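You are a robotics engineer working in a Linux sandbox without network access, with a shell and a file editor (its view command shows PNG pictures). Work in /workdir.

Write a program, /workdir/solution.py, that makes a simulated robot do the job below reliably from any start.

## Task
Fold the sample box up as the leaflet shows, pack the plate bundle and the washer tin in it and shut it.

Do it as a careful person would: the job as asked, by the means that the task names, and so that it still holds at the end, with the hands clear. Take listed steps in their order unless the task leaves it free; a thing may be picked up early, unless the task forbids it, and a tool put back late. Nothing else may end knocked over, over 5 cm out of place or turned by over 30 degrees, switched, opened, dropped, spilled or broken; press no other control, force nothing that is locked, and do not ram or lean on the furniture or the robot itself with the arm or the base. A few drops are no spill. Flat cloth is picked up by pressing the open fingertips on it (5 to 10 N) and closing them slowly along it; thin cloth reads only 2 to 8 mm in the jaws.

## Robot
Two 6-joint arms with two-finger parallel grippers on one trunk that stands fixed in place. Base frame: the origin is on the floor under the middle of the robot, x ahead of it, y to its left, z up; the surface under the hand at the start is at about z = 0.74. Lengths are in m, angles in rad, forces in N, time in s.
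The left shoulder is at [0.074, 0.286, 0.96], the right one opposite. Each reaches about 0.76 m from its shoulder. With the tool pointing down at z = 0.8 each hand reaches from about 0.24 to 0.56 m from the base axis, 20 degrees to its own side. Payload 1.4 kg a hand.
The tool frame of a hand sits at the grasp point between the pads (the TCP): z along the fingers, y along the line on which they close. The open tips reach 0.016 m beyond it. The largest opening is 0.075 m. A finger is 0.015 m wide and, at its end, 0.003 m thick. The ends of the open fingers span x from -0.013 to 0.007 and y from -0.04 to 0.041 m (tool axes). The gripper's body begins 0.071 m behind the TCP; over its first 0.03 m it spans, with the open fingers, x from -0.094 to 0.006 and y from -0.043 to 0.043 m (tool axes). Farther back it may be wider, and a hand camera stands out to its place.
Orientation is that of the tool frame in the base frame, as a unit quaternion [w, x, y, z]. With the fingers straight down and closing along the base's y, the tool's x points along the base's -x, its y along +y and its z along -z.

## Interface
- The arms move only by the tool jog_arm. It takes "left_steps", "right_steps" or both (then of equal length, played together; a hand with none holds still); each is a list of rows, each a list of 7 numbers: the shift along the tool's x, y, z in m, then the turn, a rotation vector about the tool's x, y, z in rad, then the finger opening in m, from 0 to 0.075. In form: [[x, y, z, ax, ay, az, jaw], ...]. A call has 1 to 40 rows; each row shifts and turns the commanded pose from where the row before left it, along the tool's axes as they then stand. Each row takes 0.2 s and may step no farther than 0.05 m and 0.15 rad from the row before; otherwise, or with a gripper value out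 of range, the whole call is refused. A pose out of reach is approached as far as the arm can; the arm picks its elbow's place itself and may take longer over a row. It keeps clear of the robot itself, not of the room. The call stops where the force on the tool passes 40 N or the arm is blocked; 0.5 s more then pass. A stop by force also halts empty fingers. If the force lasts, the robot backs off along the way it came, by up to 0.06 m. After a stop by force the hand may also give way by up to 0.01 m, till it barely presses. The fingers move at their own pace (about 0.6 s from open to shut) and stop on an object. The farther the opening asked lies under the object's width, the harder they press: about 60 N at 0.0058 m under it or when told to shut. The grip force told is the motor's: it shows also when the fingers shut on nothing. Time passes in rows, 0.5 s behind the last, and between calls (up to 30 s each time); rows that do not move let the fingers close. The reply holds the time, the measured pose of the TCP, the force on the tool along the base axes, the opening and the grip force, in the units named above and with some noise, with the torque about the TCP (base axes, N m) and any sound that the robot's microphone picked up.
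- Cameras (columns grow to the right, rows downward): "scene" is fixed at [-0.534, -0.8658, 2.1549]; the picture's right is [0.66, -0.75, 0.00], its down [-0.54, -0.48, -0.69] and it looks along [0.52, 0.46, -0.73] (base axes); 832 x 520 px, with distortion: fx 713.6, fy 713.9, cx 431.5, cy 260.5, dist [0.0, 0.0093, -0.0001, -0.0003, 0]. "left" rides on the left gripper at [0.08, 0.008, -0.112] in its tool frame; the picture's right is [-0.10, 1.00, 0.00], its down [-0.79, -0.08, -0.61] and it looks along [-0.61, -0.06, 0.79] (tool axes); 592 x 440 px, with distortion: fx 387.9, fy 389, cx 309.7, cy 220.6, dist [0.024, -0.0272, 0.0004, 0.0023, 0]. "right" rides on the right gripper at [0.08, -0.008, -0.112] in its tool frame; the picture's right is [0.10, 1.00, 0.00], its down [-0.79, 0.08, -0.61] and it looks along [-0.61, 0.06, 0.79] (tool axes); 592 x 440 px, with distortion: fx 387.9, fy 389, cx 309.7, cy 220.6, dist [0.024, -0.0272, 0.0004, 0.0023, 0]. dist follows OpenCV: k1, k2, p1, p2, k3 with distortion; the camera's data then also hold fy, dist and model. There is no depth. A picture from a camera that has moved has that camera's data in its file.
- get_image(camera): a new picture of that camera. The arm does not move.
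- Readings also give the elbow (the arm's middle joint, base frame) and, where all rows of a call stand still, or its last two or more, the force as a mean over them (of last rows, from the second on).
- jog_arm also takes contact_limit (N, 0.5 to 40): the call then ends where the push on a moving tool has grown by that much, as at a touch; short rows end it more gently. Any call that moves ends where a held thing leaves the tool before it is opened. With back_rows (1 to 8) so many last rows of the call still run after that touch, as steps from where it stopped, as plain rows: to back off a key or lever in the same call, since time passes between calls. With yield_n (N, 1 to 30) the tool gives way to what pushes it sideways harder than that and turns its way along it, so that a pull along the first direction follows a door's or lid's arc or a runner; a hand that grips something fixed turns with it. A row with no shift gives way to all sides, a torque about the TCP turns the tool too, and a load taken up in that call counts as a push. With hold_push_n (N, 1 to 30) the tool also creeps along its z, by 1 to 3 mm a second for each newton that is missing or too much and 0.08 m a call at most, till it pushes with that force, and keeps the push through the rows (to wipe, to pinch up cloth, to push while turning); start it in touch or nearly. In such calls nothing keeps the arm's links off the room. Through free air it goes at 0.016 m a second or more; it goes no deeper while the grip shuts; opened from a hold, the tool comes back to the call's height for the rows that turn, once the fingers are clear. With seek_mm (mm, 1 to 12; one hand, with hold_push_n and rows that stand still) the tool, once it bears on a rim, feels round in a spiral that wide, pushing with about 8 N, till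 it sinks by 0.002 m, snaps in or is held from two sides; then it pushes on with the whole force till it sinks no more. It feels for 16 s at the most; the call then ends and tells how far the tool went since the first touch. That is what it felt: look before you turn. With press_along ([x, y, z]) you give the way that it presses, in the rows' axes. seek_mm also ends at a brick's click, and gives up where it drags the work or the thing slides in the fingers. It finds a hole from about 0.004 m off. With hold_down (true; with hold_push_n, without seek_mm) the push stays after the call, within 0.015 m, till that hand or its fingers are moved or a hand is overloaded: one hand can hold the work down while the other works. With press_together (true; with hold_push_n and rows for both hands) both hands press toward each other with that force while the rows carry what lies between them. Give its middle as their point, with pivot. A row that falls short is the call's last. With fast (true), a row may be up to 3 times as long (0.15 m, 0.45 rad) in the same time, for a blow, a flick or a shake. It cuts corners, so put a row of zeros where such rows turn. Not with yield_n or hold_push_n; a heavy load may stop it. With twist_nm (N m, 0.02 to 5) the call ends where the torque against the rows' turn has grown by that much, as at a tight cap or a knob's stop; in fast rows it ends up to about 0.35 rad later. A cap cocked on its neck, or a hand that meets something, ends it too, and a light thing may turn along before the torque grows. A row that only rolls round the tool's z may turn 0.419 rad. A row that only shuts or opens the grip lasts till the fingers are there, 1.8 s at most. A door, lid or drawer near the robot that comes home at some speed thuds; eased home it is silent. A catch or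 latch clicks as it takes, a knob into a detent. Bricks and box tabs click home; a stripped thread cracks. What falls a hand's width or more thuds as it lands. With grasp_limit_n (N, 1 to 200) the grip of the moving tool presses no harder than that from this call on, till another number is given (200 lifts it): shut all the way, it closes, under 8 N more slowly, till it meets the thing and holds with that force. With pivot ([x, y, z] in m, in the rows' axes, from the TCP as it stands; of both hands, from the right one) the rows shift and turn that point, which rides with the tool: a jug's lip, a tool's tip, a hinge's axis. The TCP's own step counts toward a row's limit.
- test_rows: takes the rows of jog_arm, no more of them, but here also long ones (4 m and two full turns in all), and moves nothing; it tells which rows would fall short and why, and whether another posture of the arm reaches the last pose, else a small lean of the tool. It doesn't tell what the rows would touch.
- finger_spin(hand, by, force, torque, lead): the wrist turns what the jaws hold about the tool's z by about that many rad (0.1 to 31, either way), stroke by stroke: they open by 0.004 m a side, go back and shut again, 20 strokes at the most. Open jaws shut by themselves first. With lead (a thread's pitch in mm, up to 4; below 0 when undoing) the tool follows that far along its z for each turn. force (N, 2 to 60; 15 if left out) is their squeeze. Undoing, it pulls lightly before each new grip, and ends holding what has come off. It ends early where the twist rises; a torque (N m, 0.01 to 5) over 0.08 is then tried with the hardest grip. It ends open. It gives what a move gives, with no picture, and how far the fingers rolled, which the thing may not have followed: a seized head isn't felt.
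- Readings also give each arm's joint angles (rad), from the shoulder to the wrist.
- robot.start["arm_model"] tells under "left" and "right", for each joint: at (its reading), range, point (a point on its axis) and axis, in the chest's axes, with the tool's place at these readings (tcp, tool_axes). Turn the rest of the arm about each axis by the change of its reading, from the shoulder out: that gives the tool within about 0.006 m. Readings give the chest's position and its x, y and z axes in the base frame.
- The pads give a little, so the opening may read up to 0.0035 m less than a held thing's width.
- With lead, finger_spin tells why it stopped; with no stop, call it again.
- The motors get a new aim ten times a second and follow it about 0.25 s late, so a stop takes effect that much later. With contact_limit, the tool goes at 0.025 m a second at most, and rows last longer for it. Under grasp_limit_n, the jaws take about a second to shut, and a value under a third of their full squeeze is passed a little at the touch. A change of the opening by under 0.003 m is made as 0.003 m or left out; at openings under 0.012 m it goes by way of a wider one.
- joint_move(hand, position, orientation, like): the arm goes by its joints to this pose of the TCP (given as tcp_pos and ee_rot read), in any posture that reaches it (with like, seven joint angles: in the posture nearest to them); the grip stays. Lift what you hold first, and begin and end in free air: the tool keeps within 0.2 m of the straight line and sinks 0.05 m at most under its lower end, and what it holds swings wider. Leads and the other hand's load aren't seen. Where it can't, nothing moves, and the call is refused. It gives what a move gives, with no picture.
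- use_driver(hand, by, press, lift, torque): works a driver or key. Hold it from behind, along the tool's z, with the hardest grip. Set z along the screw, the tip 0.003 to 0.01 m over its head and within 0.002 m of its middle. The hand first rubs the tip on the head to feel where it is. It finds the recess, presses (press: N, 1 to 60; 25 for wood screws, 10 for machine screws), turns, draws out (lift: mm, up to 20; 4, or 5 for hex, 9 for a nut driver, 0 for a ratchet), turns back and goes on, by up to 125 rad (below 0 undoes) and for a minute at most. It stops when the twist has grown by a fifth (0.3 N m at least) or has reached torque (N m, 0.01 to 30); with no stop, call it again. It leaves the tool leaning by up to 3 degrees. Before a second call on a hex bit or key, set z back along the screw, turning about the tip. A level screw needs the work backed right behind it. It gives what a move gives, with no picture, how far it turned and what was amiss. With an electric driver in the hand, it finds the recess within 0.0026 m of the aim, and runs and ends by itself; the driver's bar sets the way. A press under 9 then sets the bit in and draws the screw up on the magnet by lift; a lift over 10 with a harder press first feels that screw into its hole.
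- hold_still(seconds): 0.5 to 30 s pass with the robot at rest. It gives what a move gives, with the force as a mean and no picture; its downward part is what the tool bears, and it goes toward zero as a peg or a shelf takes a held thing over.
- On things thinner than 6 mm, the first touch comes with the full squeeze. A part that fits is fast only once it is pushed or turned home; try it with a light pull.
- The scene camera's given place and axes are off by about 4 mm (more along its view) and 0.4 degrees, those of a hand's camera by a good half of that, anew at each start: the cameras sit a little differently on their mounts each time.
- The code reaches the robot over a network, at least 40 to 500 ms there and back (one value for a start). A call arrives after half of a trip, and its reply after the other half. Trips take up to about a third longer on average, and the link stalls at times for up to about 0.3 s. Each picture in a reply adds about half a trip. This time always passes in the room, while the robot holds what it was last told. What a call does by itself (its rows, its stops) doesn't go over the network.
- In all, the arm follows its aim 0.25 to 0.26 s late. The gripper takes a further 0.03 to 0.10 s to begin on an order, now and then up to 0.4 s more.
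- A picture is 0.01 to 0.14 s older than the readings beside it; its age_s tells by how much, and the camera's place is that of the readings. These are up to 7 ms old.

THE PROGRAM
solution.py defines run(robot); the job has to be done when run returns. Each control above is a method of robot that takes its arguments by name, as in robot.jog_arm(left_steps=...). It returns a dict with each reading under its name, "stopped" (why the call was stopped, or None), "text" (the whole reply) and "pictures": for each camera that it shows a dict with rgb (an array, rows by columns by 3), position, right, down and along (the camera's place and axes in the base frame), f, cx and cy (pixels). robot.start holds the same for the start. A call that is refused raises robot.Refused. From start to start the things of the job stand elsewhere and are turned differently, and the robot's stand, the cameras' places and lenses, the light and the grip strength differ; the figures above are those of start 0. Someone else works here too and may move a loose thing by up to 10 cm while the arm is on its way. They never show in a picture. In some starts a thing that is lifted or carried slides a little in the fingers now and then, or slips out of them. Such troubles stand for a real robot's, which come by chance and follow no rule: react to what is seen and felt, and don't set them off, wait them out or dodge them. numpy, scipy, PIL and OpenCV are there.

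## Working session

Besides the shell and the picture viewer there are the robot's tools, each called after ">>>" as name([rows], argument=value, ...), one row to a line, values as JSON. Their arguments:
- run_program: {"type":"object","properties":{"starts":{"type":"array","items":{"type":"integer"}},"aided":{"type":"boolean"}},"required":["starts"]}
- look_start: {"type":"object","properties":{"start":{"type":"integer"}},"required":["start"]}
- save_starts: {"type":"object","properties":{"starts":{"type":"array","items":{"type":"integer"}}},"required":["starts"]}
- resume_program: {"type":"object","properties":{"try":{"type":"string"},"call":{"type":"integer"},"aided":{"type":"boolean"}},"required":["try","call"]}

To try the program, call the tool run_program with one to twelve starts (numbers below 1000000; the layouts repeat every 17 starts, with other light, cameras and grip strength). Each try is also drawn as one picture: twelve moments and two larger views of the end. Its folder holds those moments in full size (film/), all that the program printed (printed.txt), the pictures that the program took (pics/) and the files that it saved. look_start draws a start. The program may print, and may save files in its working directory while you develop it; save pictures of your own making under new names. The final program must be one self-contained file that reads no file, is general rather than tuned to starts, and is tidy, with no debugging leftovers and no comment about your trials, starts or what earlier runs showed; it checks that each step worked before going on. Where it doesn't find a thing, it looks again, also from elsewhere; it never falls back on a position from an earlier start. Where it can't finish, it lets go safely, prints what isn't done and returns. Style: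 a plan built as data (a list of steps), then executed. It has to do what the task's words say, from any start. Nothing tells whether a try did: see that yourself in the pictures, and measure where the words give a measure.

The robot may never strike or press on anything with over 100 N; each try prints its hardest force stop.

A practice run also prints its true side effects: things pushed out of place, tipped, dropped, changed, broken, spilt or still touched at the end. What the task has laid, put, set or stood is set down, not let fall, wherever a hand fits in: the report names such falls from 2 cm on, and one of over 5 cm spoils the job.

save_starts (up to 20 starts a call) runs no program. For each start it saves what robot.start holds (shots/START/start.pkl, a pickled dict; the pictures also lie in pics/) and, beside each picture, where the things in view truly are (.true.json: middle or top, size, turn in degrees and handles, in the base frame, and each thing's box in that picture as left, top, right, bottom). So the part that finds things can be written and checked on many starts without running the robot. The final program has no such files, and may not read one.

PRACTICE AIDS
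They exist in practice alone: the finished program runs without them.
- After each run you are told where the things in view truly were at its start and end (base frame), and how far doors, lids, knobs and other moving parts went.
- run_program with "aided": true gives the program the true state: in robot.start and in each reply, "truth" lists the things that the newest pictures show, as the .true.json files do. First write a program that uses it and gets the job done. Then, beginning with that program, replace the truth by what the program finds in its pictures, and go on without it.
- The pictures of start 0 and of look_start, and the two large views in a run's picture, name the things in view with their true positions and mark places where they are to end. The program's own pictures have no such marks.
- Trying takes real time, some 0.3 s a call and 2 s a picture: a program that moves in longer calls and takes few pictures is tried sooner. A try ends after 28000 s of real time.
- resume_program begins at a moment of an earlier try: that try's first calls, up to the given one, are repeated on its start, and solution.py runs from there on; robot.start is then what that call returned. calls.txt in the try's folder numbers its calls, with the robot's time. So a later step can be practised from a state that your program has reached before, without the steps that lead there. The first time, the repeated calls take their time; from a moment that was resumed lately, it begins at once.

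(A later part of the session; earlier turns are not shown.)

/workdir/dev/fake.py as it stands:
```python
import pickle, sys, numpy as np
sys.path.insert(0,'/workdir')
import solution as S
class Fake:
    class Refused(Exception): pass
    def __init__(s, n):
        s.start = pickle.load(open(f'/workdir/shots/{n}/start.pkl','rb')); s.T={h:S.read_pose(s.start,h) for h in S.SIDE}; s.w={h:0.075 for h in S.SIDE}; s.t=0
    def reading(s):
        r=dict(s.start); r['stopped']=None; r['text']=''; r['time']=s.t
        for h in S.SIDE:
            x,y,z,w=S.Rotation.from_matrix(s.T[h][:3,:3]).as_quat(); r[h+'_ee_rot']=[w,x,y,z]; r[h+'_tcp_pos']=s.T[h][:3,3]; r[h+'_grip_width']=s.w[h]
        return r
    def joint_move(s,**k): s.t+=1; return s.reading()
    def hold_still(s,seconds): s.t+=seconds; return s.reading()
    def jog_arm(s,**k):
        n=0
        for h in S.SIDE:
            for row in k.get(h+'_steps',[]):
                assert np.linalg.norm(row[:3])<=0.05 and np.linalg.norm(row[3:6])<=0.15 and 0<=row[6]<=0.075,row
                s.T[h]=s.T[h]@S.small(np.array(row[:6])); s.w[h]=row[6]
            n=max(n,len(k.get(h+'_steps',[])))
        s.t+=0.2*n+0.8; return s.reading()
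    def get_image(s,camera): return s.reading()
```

```bash
cd /workdir; cat src/07_plan.py; cat src/03_card.py
```

```text
# ---------------------------------------------------------------- the table and what stands on it

class Room:
    """A map of the table: its near edge, the low things on it and the tall ones at the back, which lean away."""

    CELL = 0.005
    XS, YS = np.arange(0.05, 0.95, CELL), np.arange(-0.8, 0.8, CELL)
    POINTS = grid(XS, YS, [TABLE])

    def __init__(self):
        self.edge, self.items = 0.0, {}
        self.tall = self.distances(self.POINTS[:, 0].reshape(len(self.XS), -1) > 0.45)
        self.low = np.ones_like(self.tall)

    def distances(self, taken):
        return distance_transform_edt(~taken) * self.CELL if taken.any() else np.ones(taken.shape)

    def from_blank(self, box):
        return self.distances((panel_at(apply(inv(box), self.POINTS)) >= 0).reshape(len(self.XS), -1))

    def draw(self, sights, box):
        """Makes the map from pictures: a spot is free if one of them shows wood there."""
        def cells(values):
            return np.reshape(values, (len(self.XS), -1))

        def cleaned(mask, size):
            return cv2.morphologyEx(mask.astype(np.uint8), cv2.MORPH_OPEN, np.ones((size, size), np.uint8)) > 0

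        plain, seen = (np.array([pick(layer(s), s.pixels(self.POINTS)) for s in sights]) for layer in (lambda s: s.layers['plain'], lambda s: s.free))
        wood = cleaned(cells(plain.min(0) < -0.5), 3)
        rows = wood[:, wood.sum(0) > 20]
        self.edge = np.percentile(self.XS[rows.argmax(0)], 15)
        free = wood | (self.from_blank(box) < 0.015) | (self.XS < self.edge + 0.02)[:, None]
        for name in self.items:
            free |= cells(block_gaps(np.c_[self.POINTS, np.zeros(len(self.POINTS))], *self.item_block(name)) < 0.02)
        taken = cleaned(~free, 5)
        white = cells(np.maximum(plain, 0).sum(0) > 0.6 * seen.sum(0))
        self.tall = self.distances(np.maximum.accumulate(cleaned(taken & white, 7), 0))
        self.low = self.distances(taken)

    def item_block(self, name):
        return on_table(self.items[name]) @ pose(p=0.008 * Z), np.array([ITEMS[name].length / 2, ITEMS[name].across / 2, 0.008])

    def item_outline(self, name):
        item = ITEMS[name]
        points = ring(item.across / 2, 0) if len(item.turns) == 1 else grid(*(np.linspace(-0.5, 0.5, 4) * size for size in (item.length, item.across)), [0])
        return apply(on_table(self.items[name]), points)

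    def lookup(self, field, x, y):
        return pick(field, np.stack([y - self.YS[0], x - self.XS[0]], -1) / self.CELL)

    def gap(self, balls):
        """The least distance of some balls from what stands on the table for good."""
        x, y, height, radius = np.moveaxis(balls - [0, 0, TABLE, 0], -1, 0)
        tall = np.maximum(0.9 * self.lookup(self.tall, x - 0.45 * height, y), height - 0.28)
        return (np.minimum(tall, np.maximum(self.lookup(self.low, x, y), height - 0.045)) - radius).min(-1)

    def item_gap(self, balls, but=()):
        gaps = [block_gaps(balls, *self.item_block(name)).min(-1) for name in self.items if name not in but]
        return np.min(gaps, 0) if gaps else np.ones(balls.shape[:-2])


# ---------------------------------------------------------------- choosing how to hold the hands, and how to get there

Key = namedtuple('Key', 'point jaw force finger tilt shape step then', defaults=(NONE, NONE, NONE, None, 0.02, 0))
Key.__doc__ = """A moment of a stroke, in the box's frame: where the finger on the side `finger` ends (or the middle between
both), the force exerted, a turn added to the hand's stance, the box's shape by then, the length of a row on the way there,
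and how many seconds to stay (or FEEL: to take the height felt there as the table's)."""
FEEL = -1
Stroke = namedtuple('Stroke', 'keys stances costs touches leave', defaults=((), ()))
Stroke.__doc__ = """Keys, the stances to choose from with their costs, what the fingers may touch, and the keys to let go with."""

GAZE = unit([-0.45, 0, 0.9])
PARK = {h: Aim(tips_at(frame(-Z, -X - 0.6 * SIDE[h] * Y), np.array([0.28, 0.5 * SIDE[h], 0.98])), 0.075) for h in SIDE}
IMPOSSIBLE = 100


def key_across(stance, key):
    return key.jaw / 2 * np.sign(stance[..., 1] @ key.finger)


def key_pose(box, stance, key):
    R = rot(key.tilt) @ stance
    lowest_corner = np.maximum(0.008 * R[..., 2:, 0], -0.002 * R[..., 2:, 0])
    return box @ tips_at(R, key.point + lowest_corner * Z, key_across(stance, key)) * [1, np.linalg.det(box), 1, 1]


def strain(gap, wanted):
    return 3 * np.maximum(0, 1 - gap / wanted) ** 2 + IMPOSSIBLE * (gap < 0)


class Planner:
    """Knows what stands in the arms' way. With a whim it also chooses what is not quite the best, to try something new."""

    def __init__(self, rig, room):
        self.rig, self.belief, self.room = rig, rig.belief, room
        self.whim, self.dice = 0.0, np.random.default_rng(0)

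    def room_gap(self, balls):
        return np.minimum(self.room.gap(balls), trunk_gap(balls) - 0.008)

    def work_gap(self, balls, box, shape=None, touches=()):
        """The gap to table, box and items; the finger ends may touch, and whole fingers the things named."""
        index, count = np.arange(balls.shape[-2]), len(FINGER)
        ends = (index < 2 * count) & (FINGER[index % count, 2] > -0.004) & bool(touches)
        gap = np.minimum((balls[..., ~ends, 2] - balls[..., ~ends, 3] - TABLE).min(-1), self.room.item_gap(balls, touches))
        lowest = (balls[..., 2] - balls[..., 3]).reshape(-1, len(index)).min(0)
        for name, (T, half) in zip(PANELS, panel_blocks(box, shape or self.belief.shape)):
            used = ~(index < 2 * count if name in touches else ends) & (lowest < T[2, 3] + np.abs(T[2, :3]) @ half + 0.03)
            if used.any():
                gap = np.minimum(gap, block_gaps(balls[..., used, :], T, half).min(-1))
        return gap

    def free_gap(self, balls):
        return np.minimum(self.room_gap(balls), self.work_gap(balls, self.belief.box()))

    def resting(self, hand):
        return self.belief.body(hand, self.rig.q[hand], self.rig.aim[hand].jaw)

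    def rate(self, hand, stroke, box, keep=40):
        """The best stances for a stroke, their costs, and the arm's shape at each key, as it is and as it is commanded."""
        poses = np.stack([key_pose(box, stroke.stances, key) for key in stroke.keys], 1)
        q, margin = self.belief.joints(hand, poses)
        extra, share = lead(hand, q, np.array([box[:3, :3] @ key.force for key in stroke.keys]), END)
        asked = q + extra
        spare = np.minimum(asked - LIMITS[:, 0], LIMITS[:, 1] - asked).min(-1)
        cost = stroke.costs + 8 * (1 - share.min(1)) ** 2 + strain(np.minimum(margin, spare + 0.1).min(1) - 0.04, 0.2)
        cost += IMPOSSIBLE * any(key.force[2] < -8 and apply(box, key.point)[0] < self.room.edge + 0.008 for key in stroke.keys)
        cost += self.whim * self.dice.random(len(cost))
        fit = np.argsort(cost)[:5 * keep]
        room, work, shapes = 1.0, 1.0, []
        for i, key in enumerate(stroke.keys):
            balls, ahead = arm_balls(hand, ik(hand, poses[fit, i])[0], key.jaw), arm_balls(hand, asked[fit, i], key.jaw)
            room = np.minimum(room, np.minimum(self.room_gap(balls), trunk_gap(ahead) - 0.006))
            work = np.minimum(work, self.work_gap(balls, box, key.shape, stroke.touches))
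            shapes.append(np.concatenate([balls, ahead], 1).astype(np.float32))
        cost = cost[fit] + strain(room, 0.025) + strain(work, 0.008)
        best = np.argsort(cost)[:keep]
        return stroke.stances[fit[best]], cost[best], np.stack(shapes, 1)[best]

    def choose(self, strokes, box, worst=IMPOSSIBLE):
        """The cost and the stances of {hand: stroke}. A second hand stays at its last key if it is one that lets go later;
        else both go in step."""
        (hand, stroke), *rest = strokes.items()
        stances, costs, shapes = self.rate(hand, stroke, box)
        if not rest or costs.min() >= worst:
            return costs.min(), {hand: stances[costs.argmin()]}
        others, other_costs, other_shapes = self.rate(*rest[0], box, 80)
        if rest[0][1].leave:
            count = len(stroke.keys)
            shapes, other_shapes = shapes[:, [0, -1, *range(count)]], other_shapes[:, [0, 0] + [-1] * count]
        bounds = costs[:, None] + other_costs + strain(ball_gap(shapes[:, None, ::4, ::7], other_shapes[:, ::4, ::7]).min(-1) - 0.004, 0.026)
        best = worst, None
        for i, j in zip(*np.unravel_index(np.argsort(bounds, None)[:200], bounds.shape)):
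            if bounds[i, j] < best[0]:
                cost = costs[i] + other_costs[j] + strain(ball_gap(shapes[i], other_shapes[j]).min() - 0.004, 0.026)
                best = min(best, (cost, {hand: stances[i], OTHER[hand]: others[j]}), key=lambda b: b[0])
        return best

    def best_of(self, options, box):
        """The cost, the strokes and the stances of the best of [{hand: stroke}]."""
        best = IMPOSSIBLE, None, None
        for strokes in options:
            cost, stances = self.choose(strokes, box, best[0])
            if cost < best[0]:
                best = cost, strokes, stances
            if best[0] < 0.4:
                break
        return best

    def aim(self, stance, key):
        box = self.belief.box()
        force = box[:3, :3] @ key.force
        if key.point[2] < 0.004 and apply(box, key.point)[0] < self.room.edge + 0.004:
            force = force * [1, 1, 0]
        return Aim(key_pose(box, stance, key), key.jaw, force, END + self.belief.sense * key_across(stance, key) * Y, key.step)

    def viewpoints(self, hand, target, views, jaw, other):
        """The poses from which a hand's camera looks at a point, for views as in CALIBRATIONS, their postures and costs."""
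        azimuths, distances, leans, cants = views.T[..., None]
        R = frame(-Z + 0 * leans, rot(azimuths * SIDE[hand] * Z) @ X) @ rot(leans * Y) @ rot(cants * SIDE[hand] * X)
        T = pose(R, target - distances * (R @ GAZE) - R @ self.belief.lens(hand)[:3, 3])
        q, margin = self.belief.joints(hand, T)
        balls = arm_balls(hand, ik(hand, T)[0], jaw)
        cost = strain(margin - 0.05, 0.2) + strain(self.free_gap(balls) - 0.015, 0.03)
        if other:
            cost += strain(ball_gap(balls, arm_balls(OTHER[hand], ik(OTHER[hand], other.pose)[0], other.jaw)) - 0.02, 0.06)
        return T, q, cost

    def viewpoint(self, hand, target, view, other):
        """A free aim close to that of a view."""
        changes = grid(np.arange(-4, 5) * 0.25, [0, 0.04, 0.08, 0.13], [-0.15, 0, 0.15, 0.3], [0])
        T, _, cost = self.viewpoints(hand, target, changes + view, 0.075, other)
        cost += changes ** 2 @ [1, 40, 6, 0]
        return Aim(T[cost.argmin()], 0.075) if cost.min() < IMPOSSIBLE else PARK[hand]

    def slack(self, hand, paths, jaw, other):
        """By how much each path is clearer than it has to be; toward its ends it need be no clearer than they are."""
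        balls = self.belief.body(hand, paths, max(jaw, self.rig.aim[hand].jaw))
        gaps = np.minimum(self.free_gap(balls), ball_gap(balls, other))
        share, wanted = np.linspace(0, 1, gaps.shape[-1]), 0.045 if self.rig.carrying == hand else 0.025
        ends = np.minimum(wanted, gaps[..., [0, -1]] - 0.2 * np.abs(gaps[..., [0, -1]])) - wanted
        return (gaps - wanted + 0.002 - ends[..., :1] * ramp(share, 0.25, 0) - ends[..., 1:] * ramp(share, 0.75, 1)).min(-1)

    def route(self, hand, goal, jaw):
        """Postures that lead clear of everything to the goal, straight or by way of one between; None if there are none."""
        start, other, share = self.rig.q[hand], self.resting(OTHER[hand]), np.linspace(0, 1, 25)[:, None]
        if ball_gap(self.belief.body(hand, goal, jaw), other) < 0.003:
            return None
        if self.slack(hand, start + share * (goal - start), jaw, other) > 0:
            return [start, goal]
        best = -0.012, None
        for spread in (0.15, 0.25, 0.35, 0.5, 0.7):
            vias = (start + goal) / 2 + spread * (self.dice.normal(size=(30, 6)) * [0.7, 0.7, 0.7, 1, 0.7, 0.7] + [0, -1, 0, 0, 0, 0])
            vias = np.clip(vias, LIMITS[:, 0] + 0.15, LIMITS[:, 1] - 0.15)
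            vias = vias[ik(hand, fk(hand, vias))[1] > 0.1, None]
            slack = self.slack(hand, start + ramp(share, 0, 0.5) * (vias - start) + ramp(share, 0.5, 1) * (goal - vias), jaw, other)
            best = max(best, (slack.max(), [start, vias[slack.argmax(), 0], goal]), key=lambda b: b[0])
            if best[0] > 0:
                break
        return best[1]

    def travel(self, aims):
        """Brings the hands to {hand: aim}: together if the straight ways are free, else one after the other."""
        rig, legs = self.rig, list(aims.items())
        if len(aims) == 2:
            paths = joint_paths({h: [rig.q[h], self.belief.joints(h, aim.pose)[0]] for h, aim in legs})
            if all(self.slack(h, paths[h], aim.jaw, self.belief.body(OTHER[h], paths[OTHER[h]], 0.075)) > 0 for h, aim in legs):
                return rig.swing(paths, aims)
        aside = OTHER[legs[0][0]]
        for order in (legs, legs[::-1], [(aside, PARK[aside])] + legs):
            for hand, aim in order:
                if rig.aim[hand] is not aim:
                    postures = self.route(hand, self.belief.joints(hand, aim.pose)[0], aim.jaw)
                    if postures is None:
                        break
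                    rig.swing(joint_paths({hand: postures}), {hand: aim})
            else:
                return
        raise Failure('a hand finds no free way')


# ---------------------------------------------------------------- the box
# Its frame has the origin in the middle of the base, y toward the lid and x toward the robot.

CARD = 0.003
Panel = namedtuple('Panel', 'parent hinge out outline')


def flat_blank():
    """Each panel with a point of its crease, the way from there to its far edge, and its outline (drawn in mm)."""
    def both(half):
        return half + [(-x, y) for x, y in half[::-1]]

    drawn = {'base': (None, (0, 0), (0, 1), both([(86.5, -81.6), (86.5, 81.6)])),
             'front wall': ('base', (0, -81.6), (0, -1), both([(87.5, -81.6), (87.5, -136.7)])),
             'wall top': ('front wall', (0, -136.7), (0, -1), both([(86, -136.7), (84.6, -143.3)])),
             'inner wall': ('wall top', (0, -143.3), (0, -1), both([(84.6, -143.3), (81.3, -198.2), (65, -198.2),
                                                                    (62.5, -201.5), (33.5, -201.5), (31, -198.2)])),
             'back wall': ('base', (0, 81.6), (0, 1), both([(83.3, 81.6), (83.3, 136.6)])),
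             'lid': ('back wall', (0, 136.6), (0, 1), both([(83.3, 136.6), (83.3, 289.6)])),
             'flap': ('lid', (0, 289.6), (0, 1), both([(77.5, 289.6), (66, 336)]))}
    side = [(86.5, -78.2), (141.8, -78.2), (141.8, 78.2), (86.5, 78.2)]
    wing = [(82.2, 143.5), (90, 145), (98, 150.5), (108, 159), (116, 170), (129.5, 194), (129.5, 265), (82.2, 282.5)]
    ear = [(89.5, 78.2), (89.5, 138.3), (131, 138.3), (140.3, 119.5), (140.3, 78.2)]
    for s, which in ((1, 'near'), (-1, 'far')):
        drawn[which + ' side'] = 'base', (86.5 * s, 0), (s, 0), np.multiply(side, (s, 1))
        drawn[which + ' wing'] = 'lid', (82.2 * s, 213), (s, 0), np.multiply(wing, (s, 1))
        for e, end in ((-1, 'front'), (1, 'back')):
            drawn['%s %s ear' % (which, end)] = which + ' side', (114.9 * s, 78.2 * e), (0, e), np.multiply(ear, (s, e))
    return {name: Panel(parent, np.r_[np.array(hinge) / 1000, CARD / 2], np.r_[out, 0.0], np.array(outline) / 1000)
            for name, (parent, hinge, out, outline) in drawn.items()}


PANELS = flat_blank()
CREASES = list(PANELS)[1:]
FRONT = ('front wall', 'wall top', 'inner wall')
TRAY = FRONT + ('near side', 'far side', 'near front ear', 'far front ear')


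def crease_axis(name):
    return np.cross(PANELS[name].out, Z)


def width(name):
    panel = PANELS[name]
    return 0.057 if name == 'inner wall' else ((panel.outline - panel.hinge[:2]) @ panel.out[:2]).max()


def bending(name, degrees):
    R = rot(np.radians(degrees)[..., None] * crease_axis(name))
    return pose(R, PANELS[name].hinge - R @ PANELS[name].hinge)


def panel_poses(shape):
    """For each panel, what carries its points from the flat blank to the box folded by {crease: degrees}. The panel
    named under 'held' stays on the table, unless all is tipped over the back wall's crease by 'tilt'."""
    poses = {'base': np.eye(4)}
    for name in CREASES:
        poses[name] = poses[PANELS[name].parent] @ bending(name, shape[name])
    back = bending('back wall', -shape.get('tilt', 0.0)) @ inv(poses[shape['held']])
    return {name: back @ T for name, T in poses.items()}


def stacked_poses(shape):
    return np.stack(np.broadcast_arrays(*panel_poses(shape).values()), -3)


def panel_blocks(box, shape):
    blocks = []
    for name, T in panel_poses(shape).items():
        low, high = PANELS[name].outline.min(0), PANELS[name].outline.max(0)
        blocks.append((box @ T @ pose(p=np.r_[(low + high) / 2, CARD / 2]), np.r_[(high - low) / 2, CARD / 2]))
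    return blocks


def blank_drawing():
    """The flat blank at 0.5 mm a cell, each panel filled with its number."""
    drawing = np.full((1400, 1400), -1, np.int32)
    for number, panel in enumerate(PANELS.values()):
        cv2.fillPoly(drawing, [np.round(panel.outline * 2000 + 700).astype(np.int32)], number)
    return drawing


DRAWING = blank_drawing()


def panel_at(points):
    cells = np.clip(points[..., :2] * 2000 + 700.5, 0, 1399).astype(int)
    return DRAWING[cells[..., 1], cells[..., 0]]


def outline_points(step):
    """Points along all panels' outlines: where, which way is out, whose they are, and which panel lies beyond (-1 for none)."""
    found = []
    for number, panel in enumerate(PANELS.values()):
        corners, following = panel.outline, np.roll(panel.outline, -1, 0)
        sense = np.sign((corners[:, 0] * following[:, 1] - corners[:, 1] * following[:, 0]).sum())
        for a, b in zip(corners, following):
            count = int(np.linalg.norm(b - a) / step)
            out = sense * np.cross(np.r_[unit(b - a), 0], Z)
            found += [(np.r_[a + (b - a) * (i + 0.5) / count, CARD / 2], out, number) for i in range(count)]
    points, outs, owners = (np.array(column) for column in zip(*found))
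    return points, outs, owners, panel_at(points + 0.001 * outs)


EDGE, EDGE_OUT, EDGE_OWNER, EDGE_BEYOND = outline_points(0.007)
EDGE_CUT, EDGE_CREASE = EDGE_BEYOND < 0, np.maximum(EDGE_OWNER, EDGE_BEYOND) - 1
OWNED = np.eye(len(PANELS))[EDGE_OWNER]
EDGE_LEVER = ((EDGE - OWNED @ [panel.hinge for panel in PANELS.values()]) * (OWNED @ [panel.out for panel in PANELS.values()])).sum(-1)


def box_outline(shape):
    """The outline points of the folded box, in its frame."""
    return (stacked_poses(shape)[EDGE_OWNER] @ np.c_[EDGE, np.ones(len(EDGE))][..., None])[:, :3, 0]
```

```bash
cd /workdir; cat dev/why.py; cat dev/dry.py; cat dev/par.sh; cat dev/wrap.py; ls v | head -50
```

```text
from dry import *
def why(job, hand, stroke, box=None, top=3):
    pl=job.planner; b=job.belief; box=b.box() if box is None else box
    q,margin=b.joints(hand,np.stack([S.key_pose(box,stroke.stances,k) for k in stroke.keys],1))
    extra,share=S.lead(hand,q,np.array([box[:3,:3]@k.force for k in stroke.keys]),S.END); asked=q+extra
    spare=np.minimum(asked-S.LIMITS[:,0],S.LIMITS[:,1]-asked).min(-1); m=np.minimum(margin,spare+0.1)
    room=np.array([pl.room.gap(S.arm_balls(hand,q[:,i],k.jaw)) for i,k in enumerate(stroke.keys)]).T
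    trunk=np.array([np.minimum(S.trunk_gap(S.arm_balls(hand,q[:,i],k.jaw))-0.008,S.trunk_gap(S.arm_balls(hand,asked[:,i],k.jaw))-0.006) for i,k in enumerate(stroke.keys)]).T
    work=np.array([pl.work_gap(S.arm_balls(hand,q[:,i],k.jaw),box,k.shape,stroke.touches) for i,k in enumerate(stroke.keys)]).T
    soft=lambda g,w:3*np.maximum(0,1-g/w)**2+5*(g<0)
    cost=stroke.costs+8*(1-share.min(1))**2+soft(m.min(1)-0.04,0.2)+soft(np.minimum(room,trunk).min(1),0.025)+soft(work.min(1),0.008)
    for s in np.argsort(cost)[:top]:
        i=work[s].argmin(); k=stroke.keys[i]; balls=S.arm_balls(hand,q[s,i],k.jaw)
        near=sorted((round(float(S.block_gaps(balls,T,h).min())*1000),n,int(S.block_gaps(balls,T,h).argmin())) for n,(T,h) in zip(S.PANELS,S.panel_blocks(box,k.shape or b.shape)))[:3]
        print(hand,'cost %.1f'%cost[s],'z',stroke.stances[s][:,2].round(2).tolist(),'x',stroke.stances[s][:,0].round(2).tolist(),'margin %.2f@%d'%(m[s].min(),m[s].argmin()),'share %.2f'%share[s].min(),'room %.0f@%d trunk %.0f@%d work %.0f@%d'%(room[s].min()*1000,room[s].argmin(),trunk[s].min()*1000,trunk[s].argmin(),work[s].min()*1000,i),near if work[s].min()<0.004 else '')
class Got(Exception): pass
def options_for(job,step):
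    old=S.Planner.best_of
    def grab(self,options,box): raise Got(options)
    S.Planner.best_of=grab
    try: step.action(job,*step.arguments)
    except Got as g: return g.args[0]
    finally: S.Planner.best_of=old
SHAPES={}
def shape_before(title):
    sh={n:0.0 for n in S.CREASES}
    for st in S.make_plan():
        if st.title==title: return sh,st
        a=st.arguments; f=st.action.__name__
        sh.update({a[0]:14} if f in('pry','hoist') else {a[0]:min(0.57*a[3],96)} if f=='sweep' else {a[0]:85} if f=='tuck' else {n:90 for n in S.FRONT+('near side','far side','near front ear','far front ear')} if f=='roll' else {'back wall':20} if f=='lift_lid' else {'back wall':50,'lid':8} if f=='tip_lid' else {})
def setup(run,title,place=None):
    job,_=start(sorted(glob.glob(f'/workdir/runs/{run}/state*.pkl'))[1]); job.belief.x[:3]=job.station if place is None else place
    for n in list(job.room.items):
        if job.in_the_way(n)>0 and 'pack' not in title: del job.room.items[n]
    sh,st=shape_before(title); job.belief.assume(sh); return job,st
if __name__=='__main__':
    job,st=setup(sys.argv[1],sys.argv[2]); 
    for o in options_for(job,st)[:int(sys.argv[3]) if len(sys.argv)>3 else 2]:
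        print('option',job.planner.choose(o,job.belief.box())[0])
        for h,s in o.items(): why(job,h,s,top=2)
import os; os.environ['OFFLINE']='1'; os.environ['OPENBLAS_NUM_THREADS']='1'
import sys, glob, time, builtins, numpy as np
from fake import *
LOG=[]
def quiet(*a,**k): LOG.append(' '.join(str(x) for x in a))
S.print=quiet
S.Rig.move=S._move; S.Job.take_stock=S._stock
def look(self, unsure=()):
    k=np.zeros(len(S.PANELS)); t=time.process_time(); self.watch(list(unsure),k); S.print('watch %.1fs'%(time.process_time()-t),' '.join('%s %.0f'%(S.ab(n),v) for n,v in zip(S.PANELS,k)))
S.Eyes.look=look; S.Eyes.sight=lambda s,h: None; S.Eyes.glance=lambda *a,**k: None; S.Eyes.spot=lambda *a,**k: True
def find_item(self,name):
    near=self.room.items[name]; _find(self,name); self.room.items[name]=near
_find=S.Eyes.find_item; S.Eyes.find_item=find_item
S.Rig.miss=lambda *a: np.zeros(3)
S.Job.gripping=lambda *a: True
def grip(self,hand,jaw,*a,**k):
    S._grip(self,hand,jaw,*a,**k); self.clicks+=2*(k.get('grasp_limit_n')==9); return 0.009
S.Rig.grip=grip
_carry=S.Job.carry
def carry(self,name,goals,height):
    _carry(self,name,goals,height)
    if height: self.room.items[name][2]=self.belief.x[2]+np.pi/2
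S.Job.carry=carry
def costs():
    c=[l.split()[2]+'/'+l.split()[4] for l in LOG if 'plan cost' in l]; return ' '.join(c if len(c)<5 else c[:2]+['..%d..'%len(c)]+c[-2:])
def start(path):
    n=int(path.split('start')[1].split('/')[0]); f=Fake(n%17); r=S.Counter(f); job,title=S.load_state(r,path)
    f.T=dict(job.rig.sent); f.w=dict(job.rig.jaw); job.rig.reading=f.reading(); return job,title
if __name__=='__main__':
  for run in sys.argv[1:]:
    job,title=start(sorted(glob.glob(f'/workdir/runs/{run}/state*.pkl'))[int(os.environ.get('STATE',1))]); plan=S.logged_plan(); out=[]
    if os.environ.get('STATION'): job.choose_station()
    for step in plan[[s.title for s in plan].index(title):]:
        LOG.clear(); t=time.process_time(); t0=job.rig.robot.t; ok=job.achieve(step._replace(tries=1),plan)
        if LOG: out.append('%s%s[%s]%s'%(''.join(w[0] for w in step.title.split() if w!='the'),'' if ok else '!!!',costs(),' '.join(l for l in LOG if l.startswith(step.title))))
        if os.environ.get('V'): print('\n'.join(LOG)); print('cpu %.1f sim %.0f'%(time.process_time()-t,job.rig.robot.t-t0))
        if not ok and not os.environ.get('GO'): break
    print(run,job.station*[1000,1000,57.3],' '.join(out),'sim %.0f calls %d cpu %.0f'%(job.rig.robot.t,job.rig.robot.n,time.process_time()),flush=True)
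#!/bin/bash
# par.sh run...   dry runs, two at a time
printf '%s\n' "$@" | xargs -P 2 -n 1 sh -c 'timeout 400 python3 dry.py $0 2>&1 | tail -3 | cut -c1-900'


# ================================================================ development wrapper
import pickle, time, os, traceback
np.set_printoptions(precision=1, suppress=True, linewidth=220)
import builtins
def print(*a, **k):
    with open('log.txt', 'a') as f: builtins.print(*a, **k, file=f)
if os.environ.get('OFFLINE'): print = builtins.print
class Counter:
    def __init__(s, r, n=0): s.r, s.n, s.start, s.Refused, s.truth, s.t, s.fresh, s.when = r, n, r.start, r.Refused, {}, 0, {}, {}
    def __getattr__(s, k):
        f = getattr(s.r, k)
        def g(**kw):
            s.n += 1
            try: r = f(**kw)
            except s.Refused as e: print('  !! #%d refused' % s.n, k, str(e)[:150]); raise
            s.t = r.get('time', s.t)
            if r.get('stopped'): print('  !! #%d' % s.n, r['stopped'][:100])
            for l in r['text'].split('\n'):
                if any(w in l.lower() for w in ('sound', 'click', 'thud', 'hear', 'crack', 'out of reach')): print('  ** #%d' % s.n, l[:120])
            if k == 'get_image': s.fresh = things(r); s.truth.update(s.fresh); s.when.update({n: s.n for n in s.fresh})
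            return r
        return g
def things(r):
    t = r.get('truth') or []
    return {x['name']: x for x in (t['things'] if isinstance(t, dict) else t)}
def tname(n, sense):
    if n == 'base': return 'sample box'
    a, b = ('right', 'left') if sense > 0 else ('left', 'right')
    return 'sample box ' + n.replace('wing', 'lid wing').replace('flap', 'lid flap').replace('near', a).replace('far', b)
def ab(n): return ''.join(w[0] for w in n.split()) if ' ' in n else n
def truth_angles(t, sense): return {n: t[tname(n, sense)]['now'] for n in CREASES if tname(n, sense) in t}
def truth_place(belief, t, angles):
    P = panel_poses({**belief.shape, **angles}); A = []; W = []
    for n, p in PANELS.items():
        if tname(n, belief.sense) in t:
            x = t[tname(n, belief.sense)]
            A.append((apply(P[p.parent], p.hinge)[:2] if p.parent else np.zeros(2)) * [belief.sense, 1]); W.append(x.get('pivot', x['centre'])[:2])
    if len(A) < 3: return None
    A = np.array(A) @ [1, 1j]; W = np.array(W) @ [1, 1j]
    r = ((W - W.mean()) * (A - A.mean()).conj()).sum(); r /= abs(r); c = W.mean() - r * A.mean()
    return np.array([c.real, c.imag, belief.x[2] + (np.angle(r) - belief.x[2] + np.pi) % (2 * np.pi) - np.pi])
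SIGHTS = []
_sight = Eyes.sight
def sight_logged(self, hand):
    before = pickle.dumps(self.belief.__dict__); s = _sight(self, hand); s.n = self.rig.robot.n; s.truth = dict(self.rig.robot.fresh)
    pickle.dump(dict(belief=before, hand=hand, n=s.n, white=self.white[hand], jaw=self.rig.opening(hand), other=self.planner.resting(OTHER[hand]), truth=s.truth,
                     items=dict(self.room.items), picture={k: v for k, v in s.picture.items() if k != 'rgb'}), open('sight%04d.pkl' % s.n, 'wb'))
    return s
Eyes.sight = sight_logged
_register = Eyes.register
def register_logged(self, sight, *a, **k):
    b = self.belief; tip = apply(inv(b.lens(sight.hand)), END); V = sight.view(); t0 = time.process_time()
    fit = _register(self, sight, *a, **k)
    d = (apply(inv(sight.view()), tip) - apply(inv(V), tip)) * 1000
    print('    fit #%d %s' % (sight.n, sight.hand[0]), '%d/%d' % (fit.found.sum(), fit.shown.sum()) if fit else 'NONE', d, '%.1fs' % (time.process_time() - t0))
    return fit
Eyes.register = register_logged
_best = Planner.best_of
def best_logged(self, options, box):
    t0 = time.process_time(); r = _best(self, options, box)
    print('    plan cost %.1f' % r[0], 'option', [o is r[1] for o in options].index(True) if r[1] else None, 'of', len(options), {h[0]: (R[:, 2].round(2).tolist(), R[:, 0].round(2).tolist()) for h, R in (r[2] or {}).items()} if r[1] else '', 'at', box[:2, 3] * 1000, '%.1fs' % (time.process_time() - t0))
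    return r
Planner.best_of = best_logged
_move = Rig.move
def move_logged(self, ways, **k):
    _move(self, ways, **k); B = inv(self.belief.box())
    for h in ways:
        a = self.aim[h]
        print('      #%d %s' % (self.robot.n, h[0]), 'aim', apply(B @ a.pose, a.at) * 1000, 'miss', B[:3, :3] @ self.miss(h) * 1000, 'F', B[:3, :3] @ self.reading[h + '_contact_force'], 'w%.1f' % (self.opening(h) * 1000))
Rig.move = move_logged
_grip = Rig.grip
def grip_logged(self, hand, jaw, *a, **k):
    w = _grip(self, hand, jaw, *a, **k); print('      #%d %s grip %.0f -> %.1f' % (self.robot.n, hand[0], jaw * 1000, w * 1000)); return w
Rig.grip = grip_logged
_stock = Job.take_stock
def stock_logged(self):
    d = self.doubts is not None and self.station is not None
    try: _stock(self)
    finally:
        if d: report(self.rig, self.room)
Job.take_stock = stock_logged
_spot = Eyes.spot
def spot_logged(self, name, sights, near=None):
    r = _spot(self, name, sights, near); t = self.rig.robot.truth.get(name)
    print('    spot #%d' % self.rig.robot.n, name, self.room.items[name] * [1000, 1000, 57.3] if r else None, t and (t['centre'], t['yaw'], t.get('tilt'))); return r
Eyes.spot = spot_logged
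RIG = ('jaw', 'sent', 'q', 'lag', 'aim', 'carrying', 'clicks')
def save_state(job, title):
    rig = job.rig
    d = dict(title=title, n=rig.robot.n, belief=vars(job.belief), room=vars(job.room), white=job.eyes.white, truth=rig.robot.truth,
             rig={k: getattr(rig, k) for k in RIG if k != 'aim'}, aim={h: tuple(a) for h, a in rig.aim.items()},
             job={k: v for k, v in vars(job).items() if k not in ('belief', 'room', 'rig', 'planner', 'eyes', 'way_back')})
    if not os.environ.get('OFFLINE'): pickle.dump(d, open('state%04d.pkl' % rig.robot.n, 'wb'))
def START_PICTURES(path):
    import glob; out = {}
    for f in sorted(glob.glob('/workdir/runs/*_start%s/sight0*.pkl' % path.split('_start')[1].split('/')[0]))[-40:]:
        d = pickle.load(open(f, 'rb')); out[d['hand']] = dict(d['picture'], rgb=np.zeros((440, 592, 3), np.uint8))
    return out
def load_state(robot, path):
    d = pickle.load(open(path, 'rb')); robot.n = d['n']; robot.truth = d['truth']
    job = Job.__new__(Job); job.belief = Belief.__new__(Belief); job.belief.fixed = []; job.belief.lies_on = 'base'; vars(job.belief).update(d['belief']); job.room = Room(); vars(job.room).update(d['room'])
    rig = job.rig = Rig.__new__(Rig); rig.robot, rig.belief, rig.reading = robot, job.belief, robot.start; rig.clicks = 0; vars(rig).update(d['rig']); rig.aim = {h: Aim(*a) for h, a in d['aim'].items()}
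    job.planner = Planner(rig, job.room); robot.start.setdefault('pictures', {}); robot.start['pictures'] = {**START_PICTURES(path), **robot.start['pictures']}; job.eyes = Eyes(rig, job.planner); job.eyes.white = d['white']; job.way_back = None; vars(job).update(d['job'])
    return job, d['title']
class Enough(Exception): pass
def logged_plan(stop=None):
    def wrap(step):
        def action(job, *a):
            save_state(job, step.title)
            if step.title == stop: raise Enough
            print('=== #%d %.0fs' % (job.rig.robot.n, job.rig.robot.t), step.title, 'attempt', job.attempt); step.action(job, *a)
            if step.action is Job.survey: report(job.rig, job.room); print('edge %.3f station' % job.room.edge, job.station * [1000, 1000, 57.3]); save_map(job.room)
        return step._replace(action=action)
    return [wrap(s) for s in make_plan()]
def dev_run(robot, stop=None, resume=None, tries=None):
    robot = Counter(robot); plan = logged_plan(stop); first = 0
    if tries: plan = [s._replace(tries=tries) for s in plan]
    if resume:
        job, title = load_state(robot, resume); first = [s.title for s in plan].index(title)
    else: job = Job(robot)
    undone = None
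    try:
        for step in plan[first:]:
            if step.title == stop: job.take_stock(); save_state(job, stop); break
            if not job.achieve(step, plan): undone = step.title; break
        with suppress(Failure): job.planner.travel(PARK)
    except Enough: pass
    except Exception: print(traceback.format_exc()); undone = 'CRASH'
    print('END', undone, '%.0fs' % robot.t); builtins.print('END', undone)
WATCH = []
def peek(rig, hands, label=''):
    t = {}
    for c in list(hands) + ['scene']:
        t.update(things(rig.robot.get_image(camera=c))); A = truth_angles(t, rig.belief.sense)
        if all(n in A for n in WATCH): break
    print('        ~#%d' % rig.robot.n, label, ' '.join('%s %s' % (ab(n), '%.0f' % A[n] if n in A else '?') for n in WATCH), 'tilt', t.get('sample box', {}).get('tilt'))
def watch(*names, hands=None):
    WATCH[:] = names
    def move(self, ways, **k):
        for aims in zip(*ways.values()):
            move_logged(self, {h: [a] for h, a in zip(ways, aims)}, **k); peek(self, ways)
    def grip(self, hand, *a, **k):
        w = grip_logged(self, hand, *a, **k); peek(self, [hand]); return w
    Rig.move = lambda self, ways, **k: (move if hands is None or set(ways) & set(hands) else move_logged)(self, ways, **k); Rig.grip = grip
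def report(rig, room, label=''):
    b = rig.belief; t = rig.robot.truth; A = truth_angles(t, b.sense); S = b.shape; p = truth_place(b, rig.robot.fresh, {**S, **A}); old = {n: rig.robot.n - rig.robot.when.get(tname(n, b.sense), 0) > 3 for n in CREASES}
    print('  #%d %.0fs cpu%.0f' % (rig.robot.n, rig.robot.t, time.process_time()), label, b.lies_on, b.x[:3] * [1000, 1000, 57.3], 'err', None if p is None else (b.x[:3] - p) * [1000, 1000, 57.3], 'tilt', t.get('sample box', {}).get('tilt'))
    print('     ', ' '.join('%s %.0f%s' % (ab(n), S[n], '(%.0f%s)' % (A[n], '~' if old[n] else '!!' * int(abs(A[n] - S[n]) > 6)) if n in A else '') for n in CREASES if max(abs(S[n]), abs(A.get(n, 0))) > 2 and not (n in b.fixed and abs(A.get(n, 90) - 90) < 4)))
def report_items(rig, room):
    t = rig.robot.truth
    for n in ITEMS: print('     ', n, room.items[n] * [1000, 1000, 57.3] if n in room.items else None, n in t and (t[n]['centre'], t[n]['yaw'], t[n].get('tilt')))
def save_map(room, name='map.png'):
    cv2.imwrite(name, np.dstack([(room.low == 0) * 150, np.broadcast_to((room.XS < room.edge)[:, None], room.low.shape) * 100, (room.tall == 0) * 255]).astype(np.uint8)[::-1, ::-1])
a.png
b.png
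leaf.png
m.png
map.png
rect.png
scenes0.png
scenes1.png
scenes2.png
sight0004.pkl
sight0005.pkl
sight0007.pkl
sight0008.pkl
sight0011.pkl
sight0012.pkl
sight0014.pkl
sight0015.pkl
sight0017.pkl
sight0018.pkl
sight0020.pkl
sight0021.pkl
```

View /workdir/v/leaf.png

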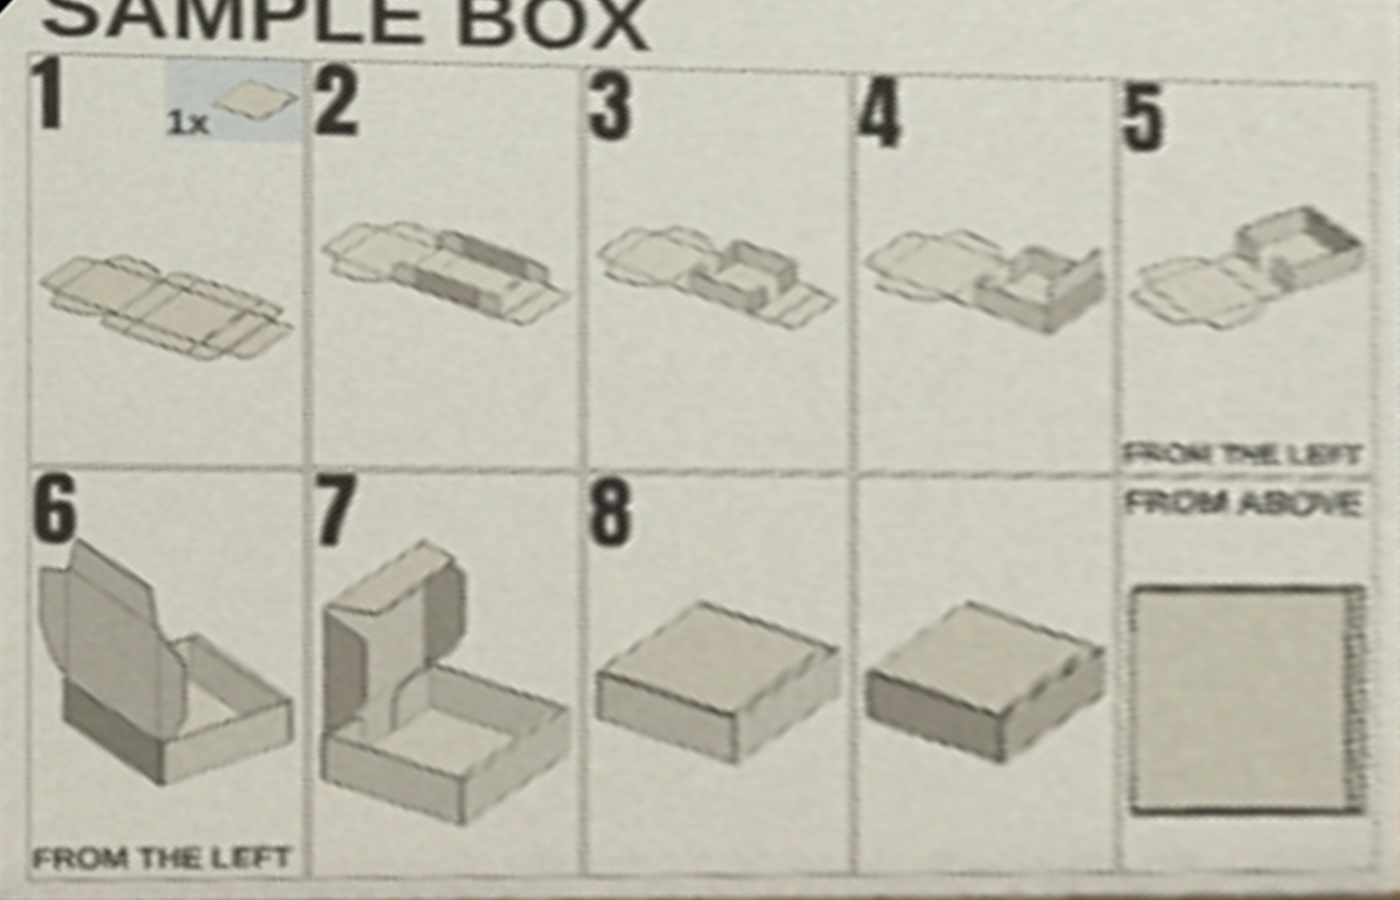

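```bash
cd /workdir; cat src/04_belief.py; cat src/06_rig.py
```

```text
# ---------------------------------------------------------------- what is known about the arms, the cameras and the box

def read_pose(reading, hand):
    w, x, y, z = reading[hand + '_ee_rot']
    return pose(Rotation.from_quat([x, y, z, w]).as_matrix(), reading[hand + '_tcp_pos'])


def camera_pose(picture):
    return pose(frame(picture['along'], np.asarray(picture['right'])), picture['position'])


def slope(function, x):
    values = function(np.vstack([x, x + 1e-6 * np.eye(len(x))]))
    return values[0], (values[1:] - values[0]).T / 1e-6


class Belief:
    """A Kalman filter over the box's place, each arm's errors (stand, joint zeros, flex under load, camera mount, and
    a rest that holds only near the last look) and the box's creases."""

    ARM = np.r_[[0.002] * 3, [0.005] * 3, [0.035] * 6, FLEX * [0, 1, 1, 0.4, 0.4, 0], [0.002] * 3, [0.004] * 3,
                [0.0011] * 3, [0.0035] * 3]
    AT = {'left': 3, 'right': 33, 'creases': 63}

    def __init__(self, start):
        self.x = np.zeros(63 + len(CREASES))
        self.P = np.diag(np.r_[0.1, 0.1, 0.3, self.ARM, self.ARM, [0.005] * len(CREASES)] ** 2)
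        self.looked = {h: ik(h, read_pose(start, h))[0] for h in SIDE}
        self.mount = {h: inv(read_pose(start, h)) @ camera_pose(start['pictures'][h]) for h in SIDE}
        self.sense, self.fixed, self.lies_on = 1.0, [], 'base'

    @property
    def creases(self):
        return self.x[self.AT['creases']:].copy()

    @property
    def shape(self):
        return dict(zip(CREASES, np.degrees(self.creases)), held=self.lies_on)

    def box(self, x=None):
        """The box's pose; with the lid to the robot's left, its frame is a mirrored one."""
        return on_table((self.x if x is None else x)[..., :3]) * [self.sense, 1, 1, 1]

    def nearness(self, hand, q):
        return np.exp(-np.linalg.norm((q - self.looked[hand]) * [1, 1, 1, 0.7, 0.7, 0.3], axis=-1) / 0.8)

    def tool(self, hand, q, x=None):
        """Where the tool truly is when the joints read q."""
        p = (self.x if x is None else x)[..., self.AT[hand]:]
        T = fk(hand, q + p[..., 6:12] - (FLEX + p[..., 12:18]) * weight_torques(chain(hand, q)))
        return twist(p[..., :6], shoulder(hand)) @ T @ small(p[..., 24:30] * self.nearness(hand, q)[..., None])

    def body(self, hand, q, jaw):
        """The arm's true shape when the joints read q."""
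        return arm_balls(hand, ik(hand, self.tool(hand, q))[0], jaw)

    def joints(self, hand, T):
        """The readings at which the tool truly has the pose T, and their margin to the limits."""
        aim = T
        for _ in range(3):
            q = ik(hand, aim)[0]
            aim = aim @ inv(self.tool(hand, q)) @ T
        return ik(hand, aim)

    def lens(self, hand, x=None):
        """A hand's camera in its tool's frame."""
        return self.mount[hand] @ small((self.x if x is None else x)[..., self.AT[hand] + 18:self.AT[hand] + 24])

    def camera(self, hand, q, x=None):
        return self.tool(hand, q, x) @ self.lens(hand, x)

    def view(self, hand, q, x=None):
        """The box's pose in a camera's frame."""
        return inv(self.camera(hand, q, x)) @ self.box(x)

    def move_on(self, hand, q):
        """Lets the local rest fade for a look from a new posture."""
        k, near = slice(self.AT[hand] + 24, self.AT[hand] + 30), min(self.nearness(hand, q), 0.97)
        self.x[k] *= near
        self.P[k] *= near
        self.P[:, k] *= near
        self.P[k, k] += np.diag((1 - near ** 2) * self.ARM[24:] ** 2)
        self.looked[hand] = q

    def loosen(self, shift, turn, bend=0.0):
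        """The box may have moved and its creases may have given."""
        self.P += np.diag(np.r_[shift, shift, turn, np.zeros(60), bend * ~np.isin(CREASES, self.fixed)] ** 2)

    def reset(self, indices, values, spread):
        self.x[indices], self.P[indices], self.P[:, indices] = values, 0, 0
        self.P[indices, indices] = np.square(spread)

    def place(self, place, shift=0.015, turn=0.05):
        self.reset([0, 1, 2], place, [shift, shift, turn])

    def assume(self, shape, spread=0.07):
        self.reset([self.AT['creases'] + CREASES.index(name) for name in shape], np.radians(list(shape.values())), spread)

    def fix(self, shape):
        """These creases are locked from now on."""
        self.assume(shape, 0.015)
        self.fixed += list(shape)

    def difference(self, hand, q, view, creases):
        """The function of the state that tells how far a camera's view and the creases are from these."""
        return lambda x: np.concatenate([as_vector(inv(view) @ self.view(hand, q, x)), x[..., self.AT['creases']:] - creases], -1)

    def spread(self, hand, q):
        """The covariance of a camera's view of the box and of the creases."""
        J = slope(self.difference(hand, q, self.view(hand, q), 0.0), self.x)[1]
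        return J @ self.P @ J.T

    def learn(self, function, information):
        """Takes in that function(state) is zero, with this inverse covariance."""
        x = self.x
        for _ in range(3):
            miss, J = slope(function, x)
            gain = self.P @ J.T @ information @ np.linalg.inv(np.eye(len(miss)) + J @ self.P @ J.T @ information)
            x = self.x - gain @ (miss + J @ (self.x - x))
        self.x, P = x, self.P - gain @ J @ self.P
        self.P = (P + P.T) / 2


# ---------------------------------------------------------------- moving the arms

MOST_LEAD = 0.1, 0.29
Aim = namedtuple('Aim', 'pose jaw force at step', defaults=(NONE, END, 0.02))


def tips_at(R, point, across=0.0):
    """The tool pose that puts the finger ends (or the point that far across them) there."""
    return pose(R, point - R @ END - R[..., 1] * np.asarray(across)[..., None])


def shifted(aim, shift):
    return aim._replace(pose=pose(p=shift) @ aim.pose)


def blend(A, B, share):
    """Poses between A and B; the finger ends go straight."""
    R = A[:3, :3] @ rot(share[:, None] * rotvec(A[:3, :3].T @ B[:3, :3]))
    a, b = apply(A, END), apply(B, END)
    return tips_at(R, a + share[:, None] * (b - a))


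def lead(hand, q, force, at):
    """How far the joints must be asked beyond their places for a point of the tool to exert a force, and what share
    of the force they can be asked for."""
    frames = chain(hand, q)
    point = frames[6][..., :3, 3] + (frames[6][..., :3, :3] @ at[..., None])[..., 0]
    extra = torques(frames, point, force) * (1 / STIFFNESS + FLEX)
    change = fk(hand, q + extra) - frames[6]
    far, turned = np.linalg.norm(change[..., :3, 3], axis=-1), np.linalg.norm(change[..., :3, :3], axis=(-1, -2)) / np.sqrt(2)
    share = 1 / np.maximum(1, np.maximum(far / MOST_LEAD[0], turned / MOST_LEAD[1]))
    return extra * share[..., None], share


def joint_paths(ways):
    """Postures, a row apart, that lead each hand of {hand: [postures]} through its own, all ending together."""
    marks = {h: np.r_[0, np.cumsum(np.abs(np.diff(qs, axis=0) * [1.4, 1.4, 1.4, 1, 1, 1]).max(1) + 1e-6)] for h, qs in ways.items()}
    share = np.linspace(0, 1, 2 + int(max(m[-1] for m in marks.values()) / 0.12))
    return {h: np.stack([np.interp(share * marks[h][-1], marks[h], q) for q in np.transpose(qs)], 1) for h, qs in ways.items()}


class Rig:
    """Moves the soft arms to true poses: it asks for as much more as friction and the wanted force take up."""

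    def __init__(self, robot, belief):
        self.robot, self.belief, self.reading, self.carrying, self.clicks = robot, belief, robot.start, None, 0
        self.jaw = {h: min(0.075, self.opening(h)) for h in SIDE}
        self.sent, self.q, self.lag, self.aim = {}, {}, {}, {}
        self.settle()

    def call(self, control, **arguments):
        self.reading = getattr(self.robot, control)(**arguments)
        self.clicks += sum(line.count('click') for line in self.reading['text'].split('\n') if line.startswith('heard'))

    def opening(self, hand):
        return self.reading[hand + '_grip_width']

    def joints(self, hand):
        return ik(hand, read_pose(self.reading, hand))[0]

    def tool(self, hand):
        load = STIFFNESS * (ik(hand, self.sent[hand])[0] - self.joints(hand))
        return self.belief.tool(hand, self.joints(hand) - FLEX * load)

    def miss(self, hand):
        """How far the working finger's end is from where it is meant to be."""
        aim = self.aim[hand]
        return apply(self.tool(hand), aim.at) - apply(aim.pose, aim.at)

    def anchor(self, hand):
        """Makes the commanded pose that of the readings."""
        T = self.sent[hand] = read_pose(self.reading, hand)
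        x, y, z, w = Rotation.from_matrix(T[:3, :3]).as_quat()
        with suppress(self.robot.Refused):
            self.call('joint_move', hand=hand, position=T[:3, 3].tolist(), orientation=[w, x, y, z])

    def settle(self):
        """Takes the arms as they stand."""
        for h in SIDE:
            self.anchor(h)
            self.q[h], self.lag[h] = ik(h, self.sent[h])[0], np.zeros(6)
            self.aim[h] = Aim(self.belief.tool(h, self.q[h]), self.jaw[h])

    def commands(self, hand, qs, loads):
        out = []
        for q, extra in zip(qs, lead(hand, qs, loads[:, :3], loads[:, 3:])[0]):
            self.lag[hand] = np.clip(self.lag[hand] + 4 * (q - self.q[hand]), -DEAD_BAND, DEAD_BAND)
            self.q[hand] = q
            out.append(np.clip(q + extra + self.lag[hand], LIMITS[:, 0] + 0.01, LIMITS[:, 1] - 0.01))
        return fk(hand, np.array(out))

    def rows(self, goals):
        """Splits {hand: [(pose, opening)]} into rows: the goal's number, {hand: row} and {hand: pose after it}."""
        at = {h: self.sent[h] for h in goals}
        for number, goal in enumerate(zip(*goals.values())):
            steps = [as_vector(inv(at[h]) @ T) for h, (T, _) in zip(goals, goal)]
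            count = 1 + int(max(max(np.linalg.norm(s[:3]) / 0.045, np.linalg.norm(s[3:]) / 0.14) for s in steps))
            for poses in zip(*(blend(at[h], T, np.arange(1, count + 1) / count) for h, (T, _) in zip(goals, goal))):
                row = {h: as_vector(inv(at[h]) @ T).tolist() + [float(jaw)] for h, T, (_, jaw) in zip(goals, poses, goal)}
                at = dict(zip(goals, poses))
                yield number, row, at

    def send(self, goals, **options):
        """Commands {hand: [(pose, opening)]}. A stop because card left a grip drops the push of both hands;
        that is taken up again."""
        rows = list(self.rows(goals))
        for first in range(0, len(rows), 40):
            part = rows[first:first + 40]
            self.call('jog_arm', **{h + '_steps': [row[h] for _, row, _ in part] for h in goals}, **options)
            why = self.reading['stopped'] or ('out of reach' if 'out of reach' in self.reading['text'] else None)
            stop_row = re.search(r'in row (\d+)', why or '')
            number, row, at = part[min(int(stop_row.group(1)), len(part)) - 1 if stop_row else -1]
            for h in goals:
                self.sent[h], self.jaw[h] = at[h], row[h][6]
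            if why and 'left the tool' in why and not self.carrying:
                pushes = {h: [(self.sent[h], self.jaw[h])] * 2 for h in SIDE}
                for h in SIDE:
                    self.anchor(h)
                self.send(pushes)
                return self.send({h: goal[number:] for h, goal in goals.items()}, **options)
            if why:
                self.settle()
                raise Failure('an arm was stopped: ' + why)

    def move(self, ways, **options):
        """Leads the hands through {hand: [aims]} in straight lines, in step with each other."""
        poses, jaws, loads = ({h: [] for h in ways} for _ in range(3))
        at = dict(self.aim)
        for aims in zip(*ways.values()):
            count = np.ceil(max(max(np.linalg.norm(apply(aim.pose, END) - apply(at[h].pose, END)) / aim.step,
                                    np.linalg.norm(as_vector(inv(at[h].pose) @ aim.pose)[3:]) / 0.12,
                                    np.linalg.norm(aim.force - at[h].force) / 3, 1) for h, aim in zip(ways, aims)))
            share = np.arange(1, count + 1) / count
            for h, aim in zip(ways, aims):
                now, at[h] = at[h], aim
                poses[h] += list(blend(now.pose, aim.pose, share))
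                jaws[h] += list(now.jaw + share * (aim.jaw - now.jaw))
                loads[h] += list(np.linspace(np.r_[now.force, now.at], np.r_[aim.force, aim.at], len(share) + 1)[1:])
        postures = {h: self.belief.joints(h, np.array(poses[h])) for h in ways}
        if min(margin.min() for _, margin in postures.values()) < 0:
            raise Failure('a hand cannot reach')
        self.aim = at
        self.send({h: list(zip(self.commands(h, postures[h][0], np.array(loads[h])), jaws[h])) for h in ways}, **options)

    def swing(self, paths, aims):
        """Leads the hands by their joints along {hand: postures} to {hand: aim}."""
        self.aim = {**self.aim, **aims}
        self.send({h: [(T, aims[h].jaw) for T in self.commands(h, qs[1:], np.zeros((len(qs) - 1, 6)))] for h, qs in paths.items()})

    def grip(self, hand, jaw, rows=4, **options):
        """Opens or shuts the fingers where they stand."""
        self.aim[hand] = self.aim[hand]._replace(jaw=jaw)
        self.send({hand: [(self.sent[hand], jaw)] * rows}, **options)
        return self.opening(hand)

    def wait(self, seconds):
        self.call('hold_still', seconds=seconds)
```

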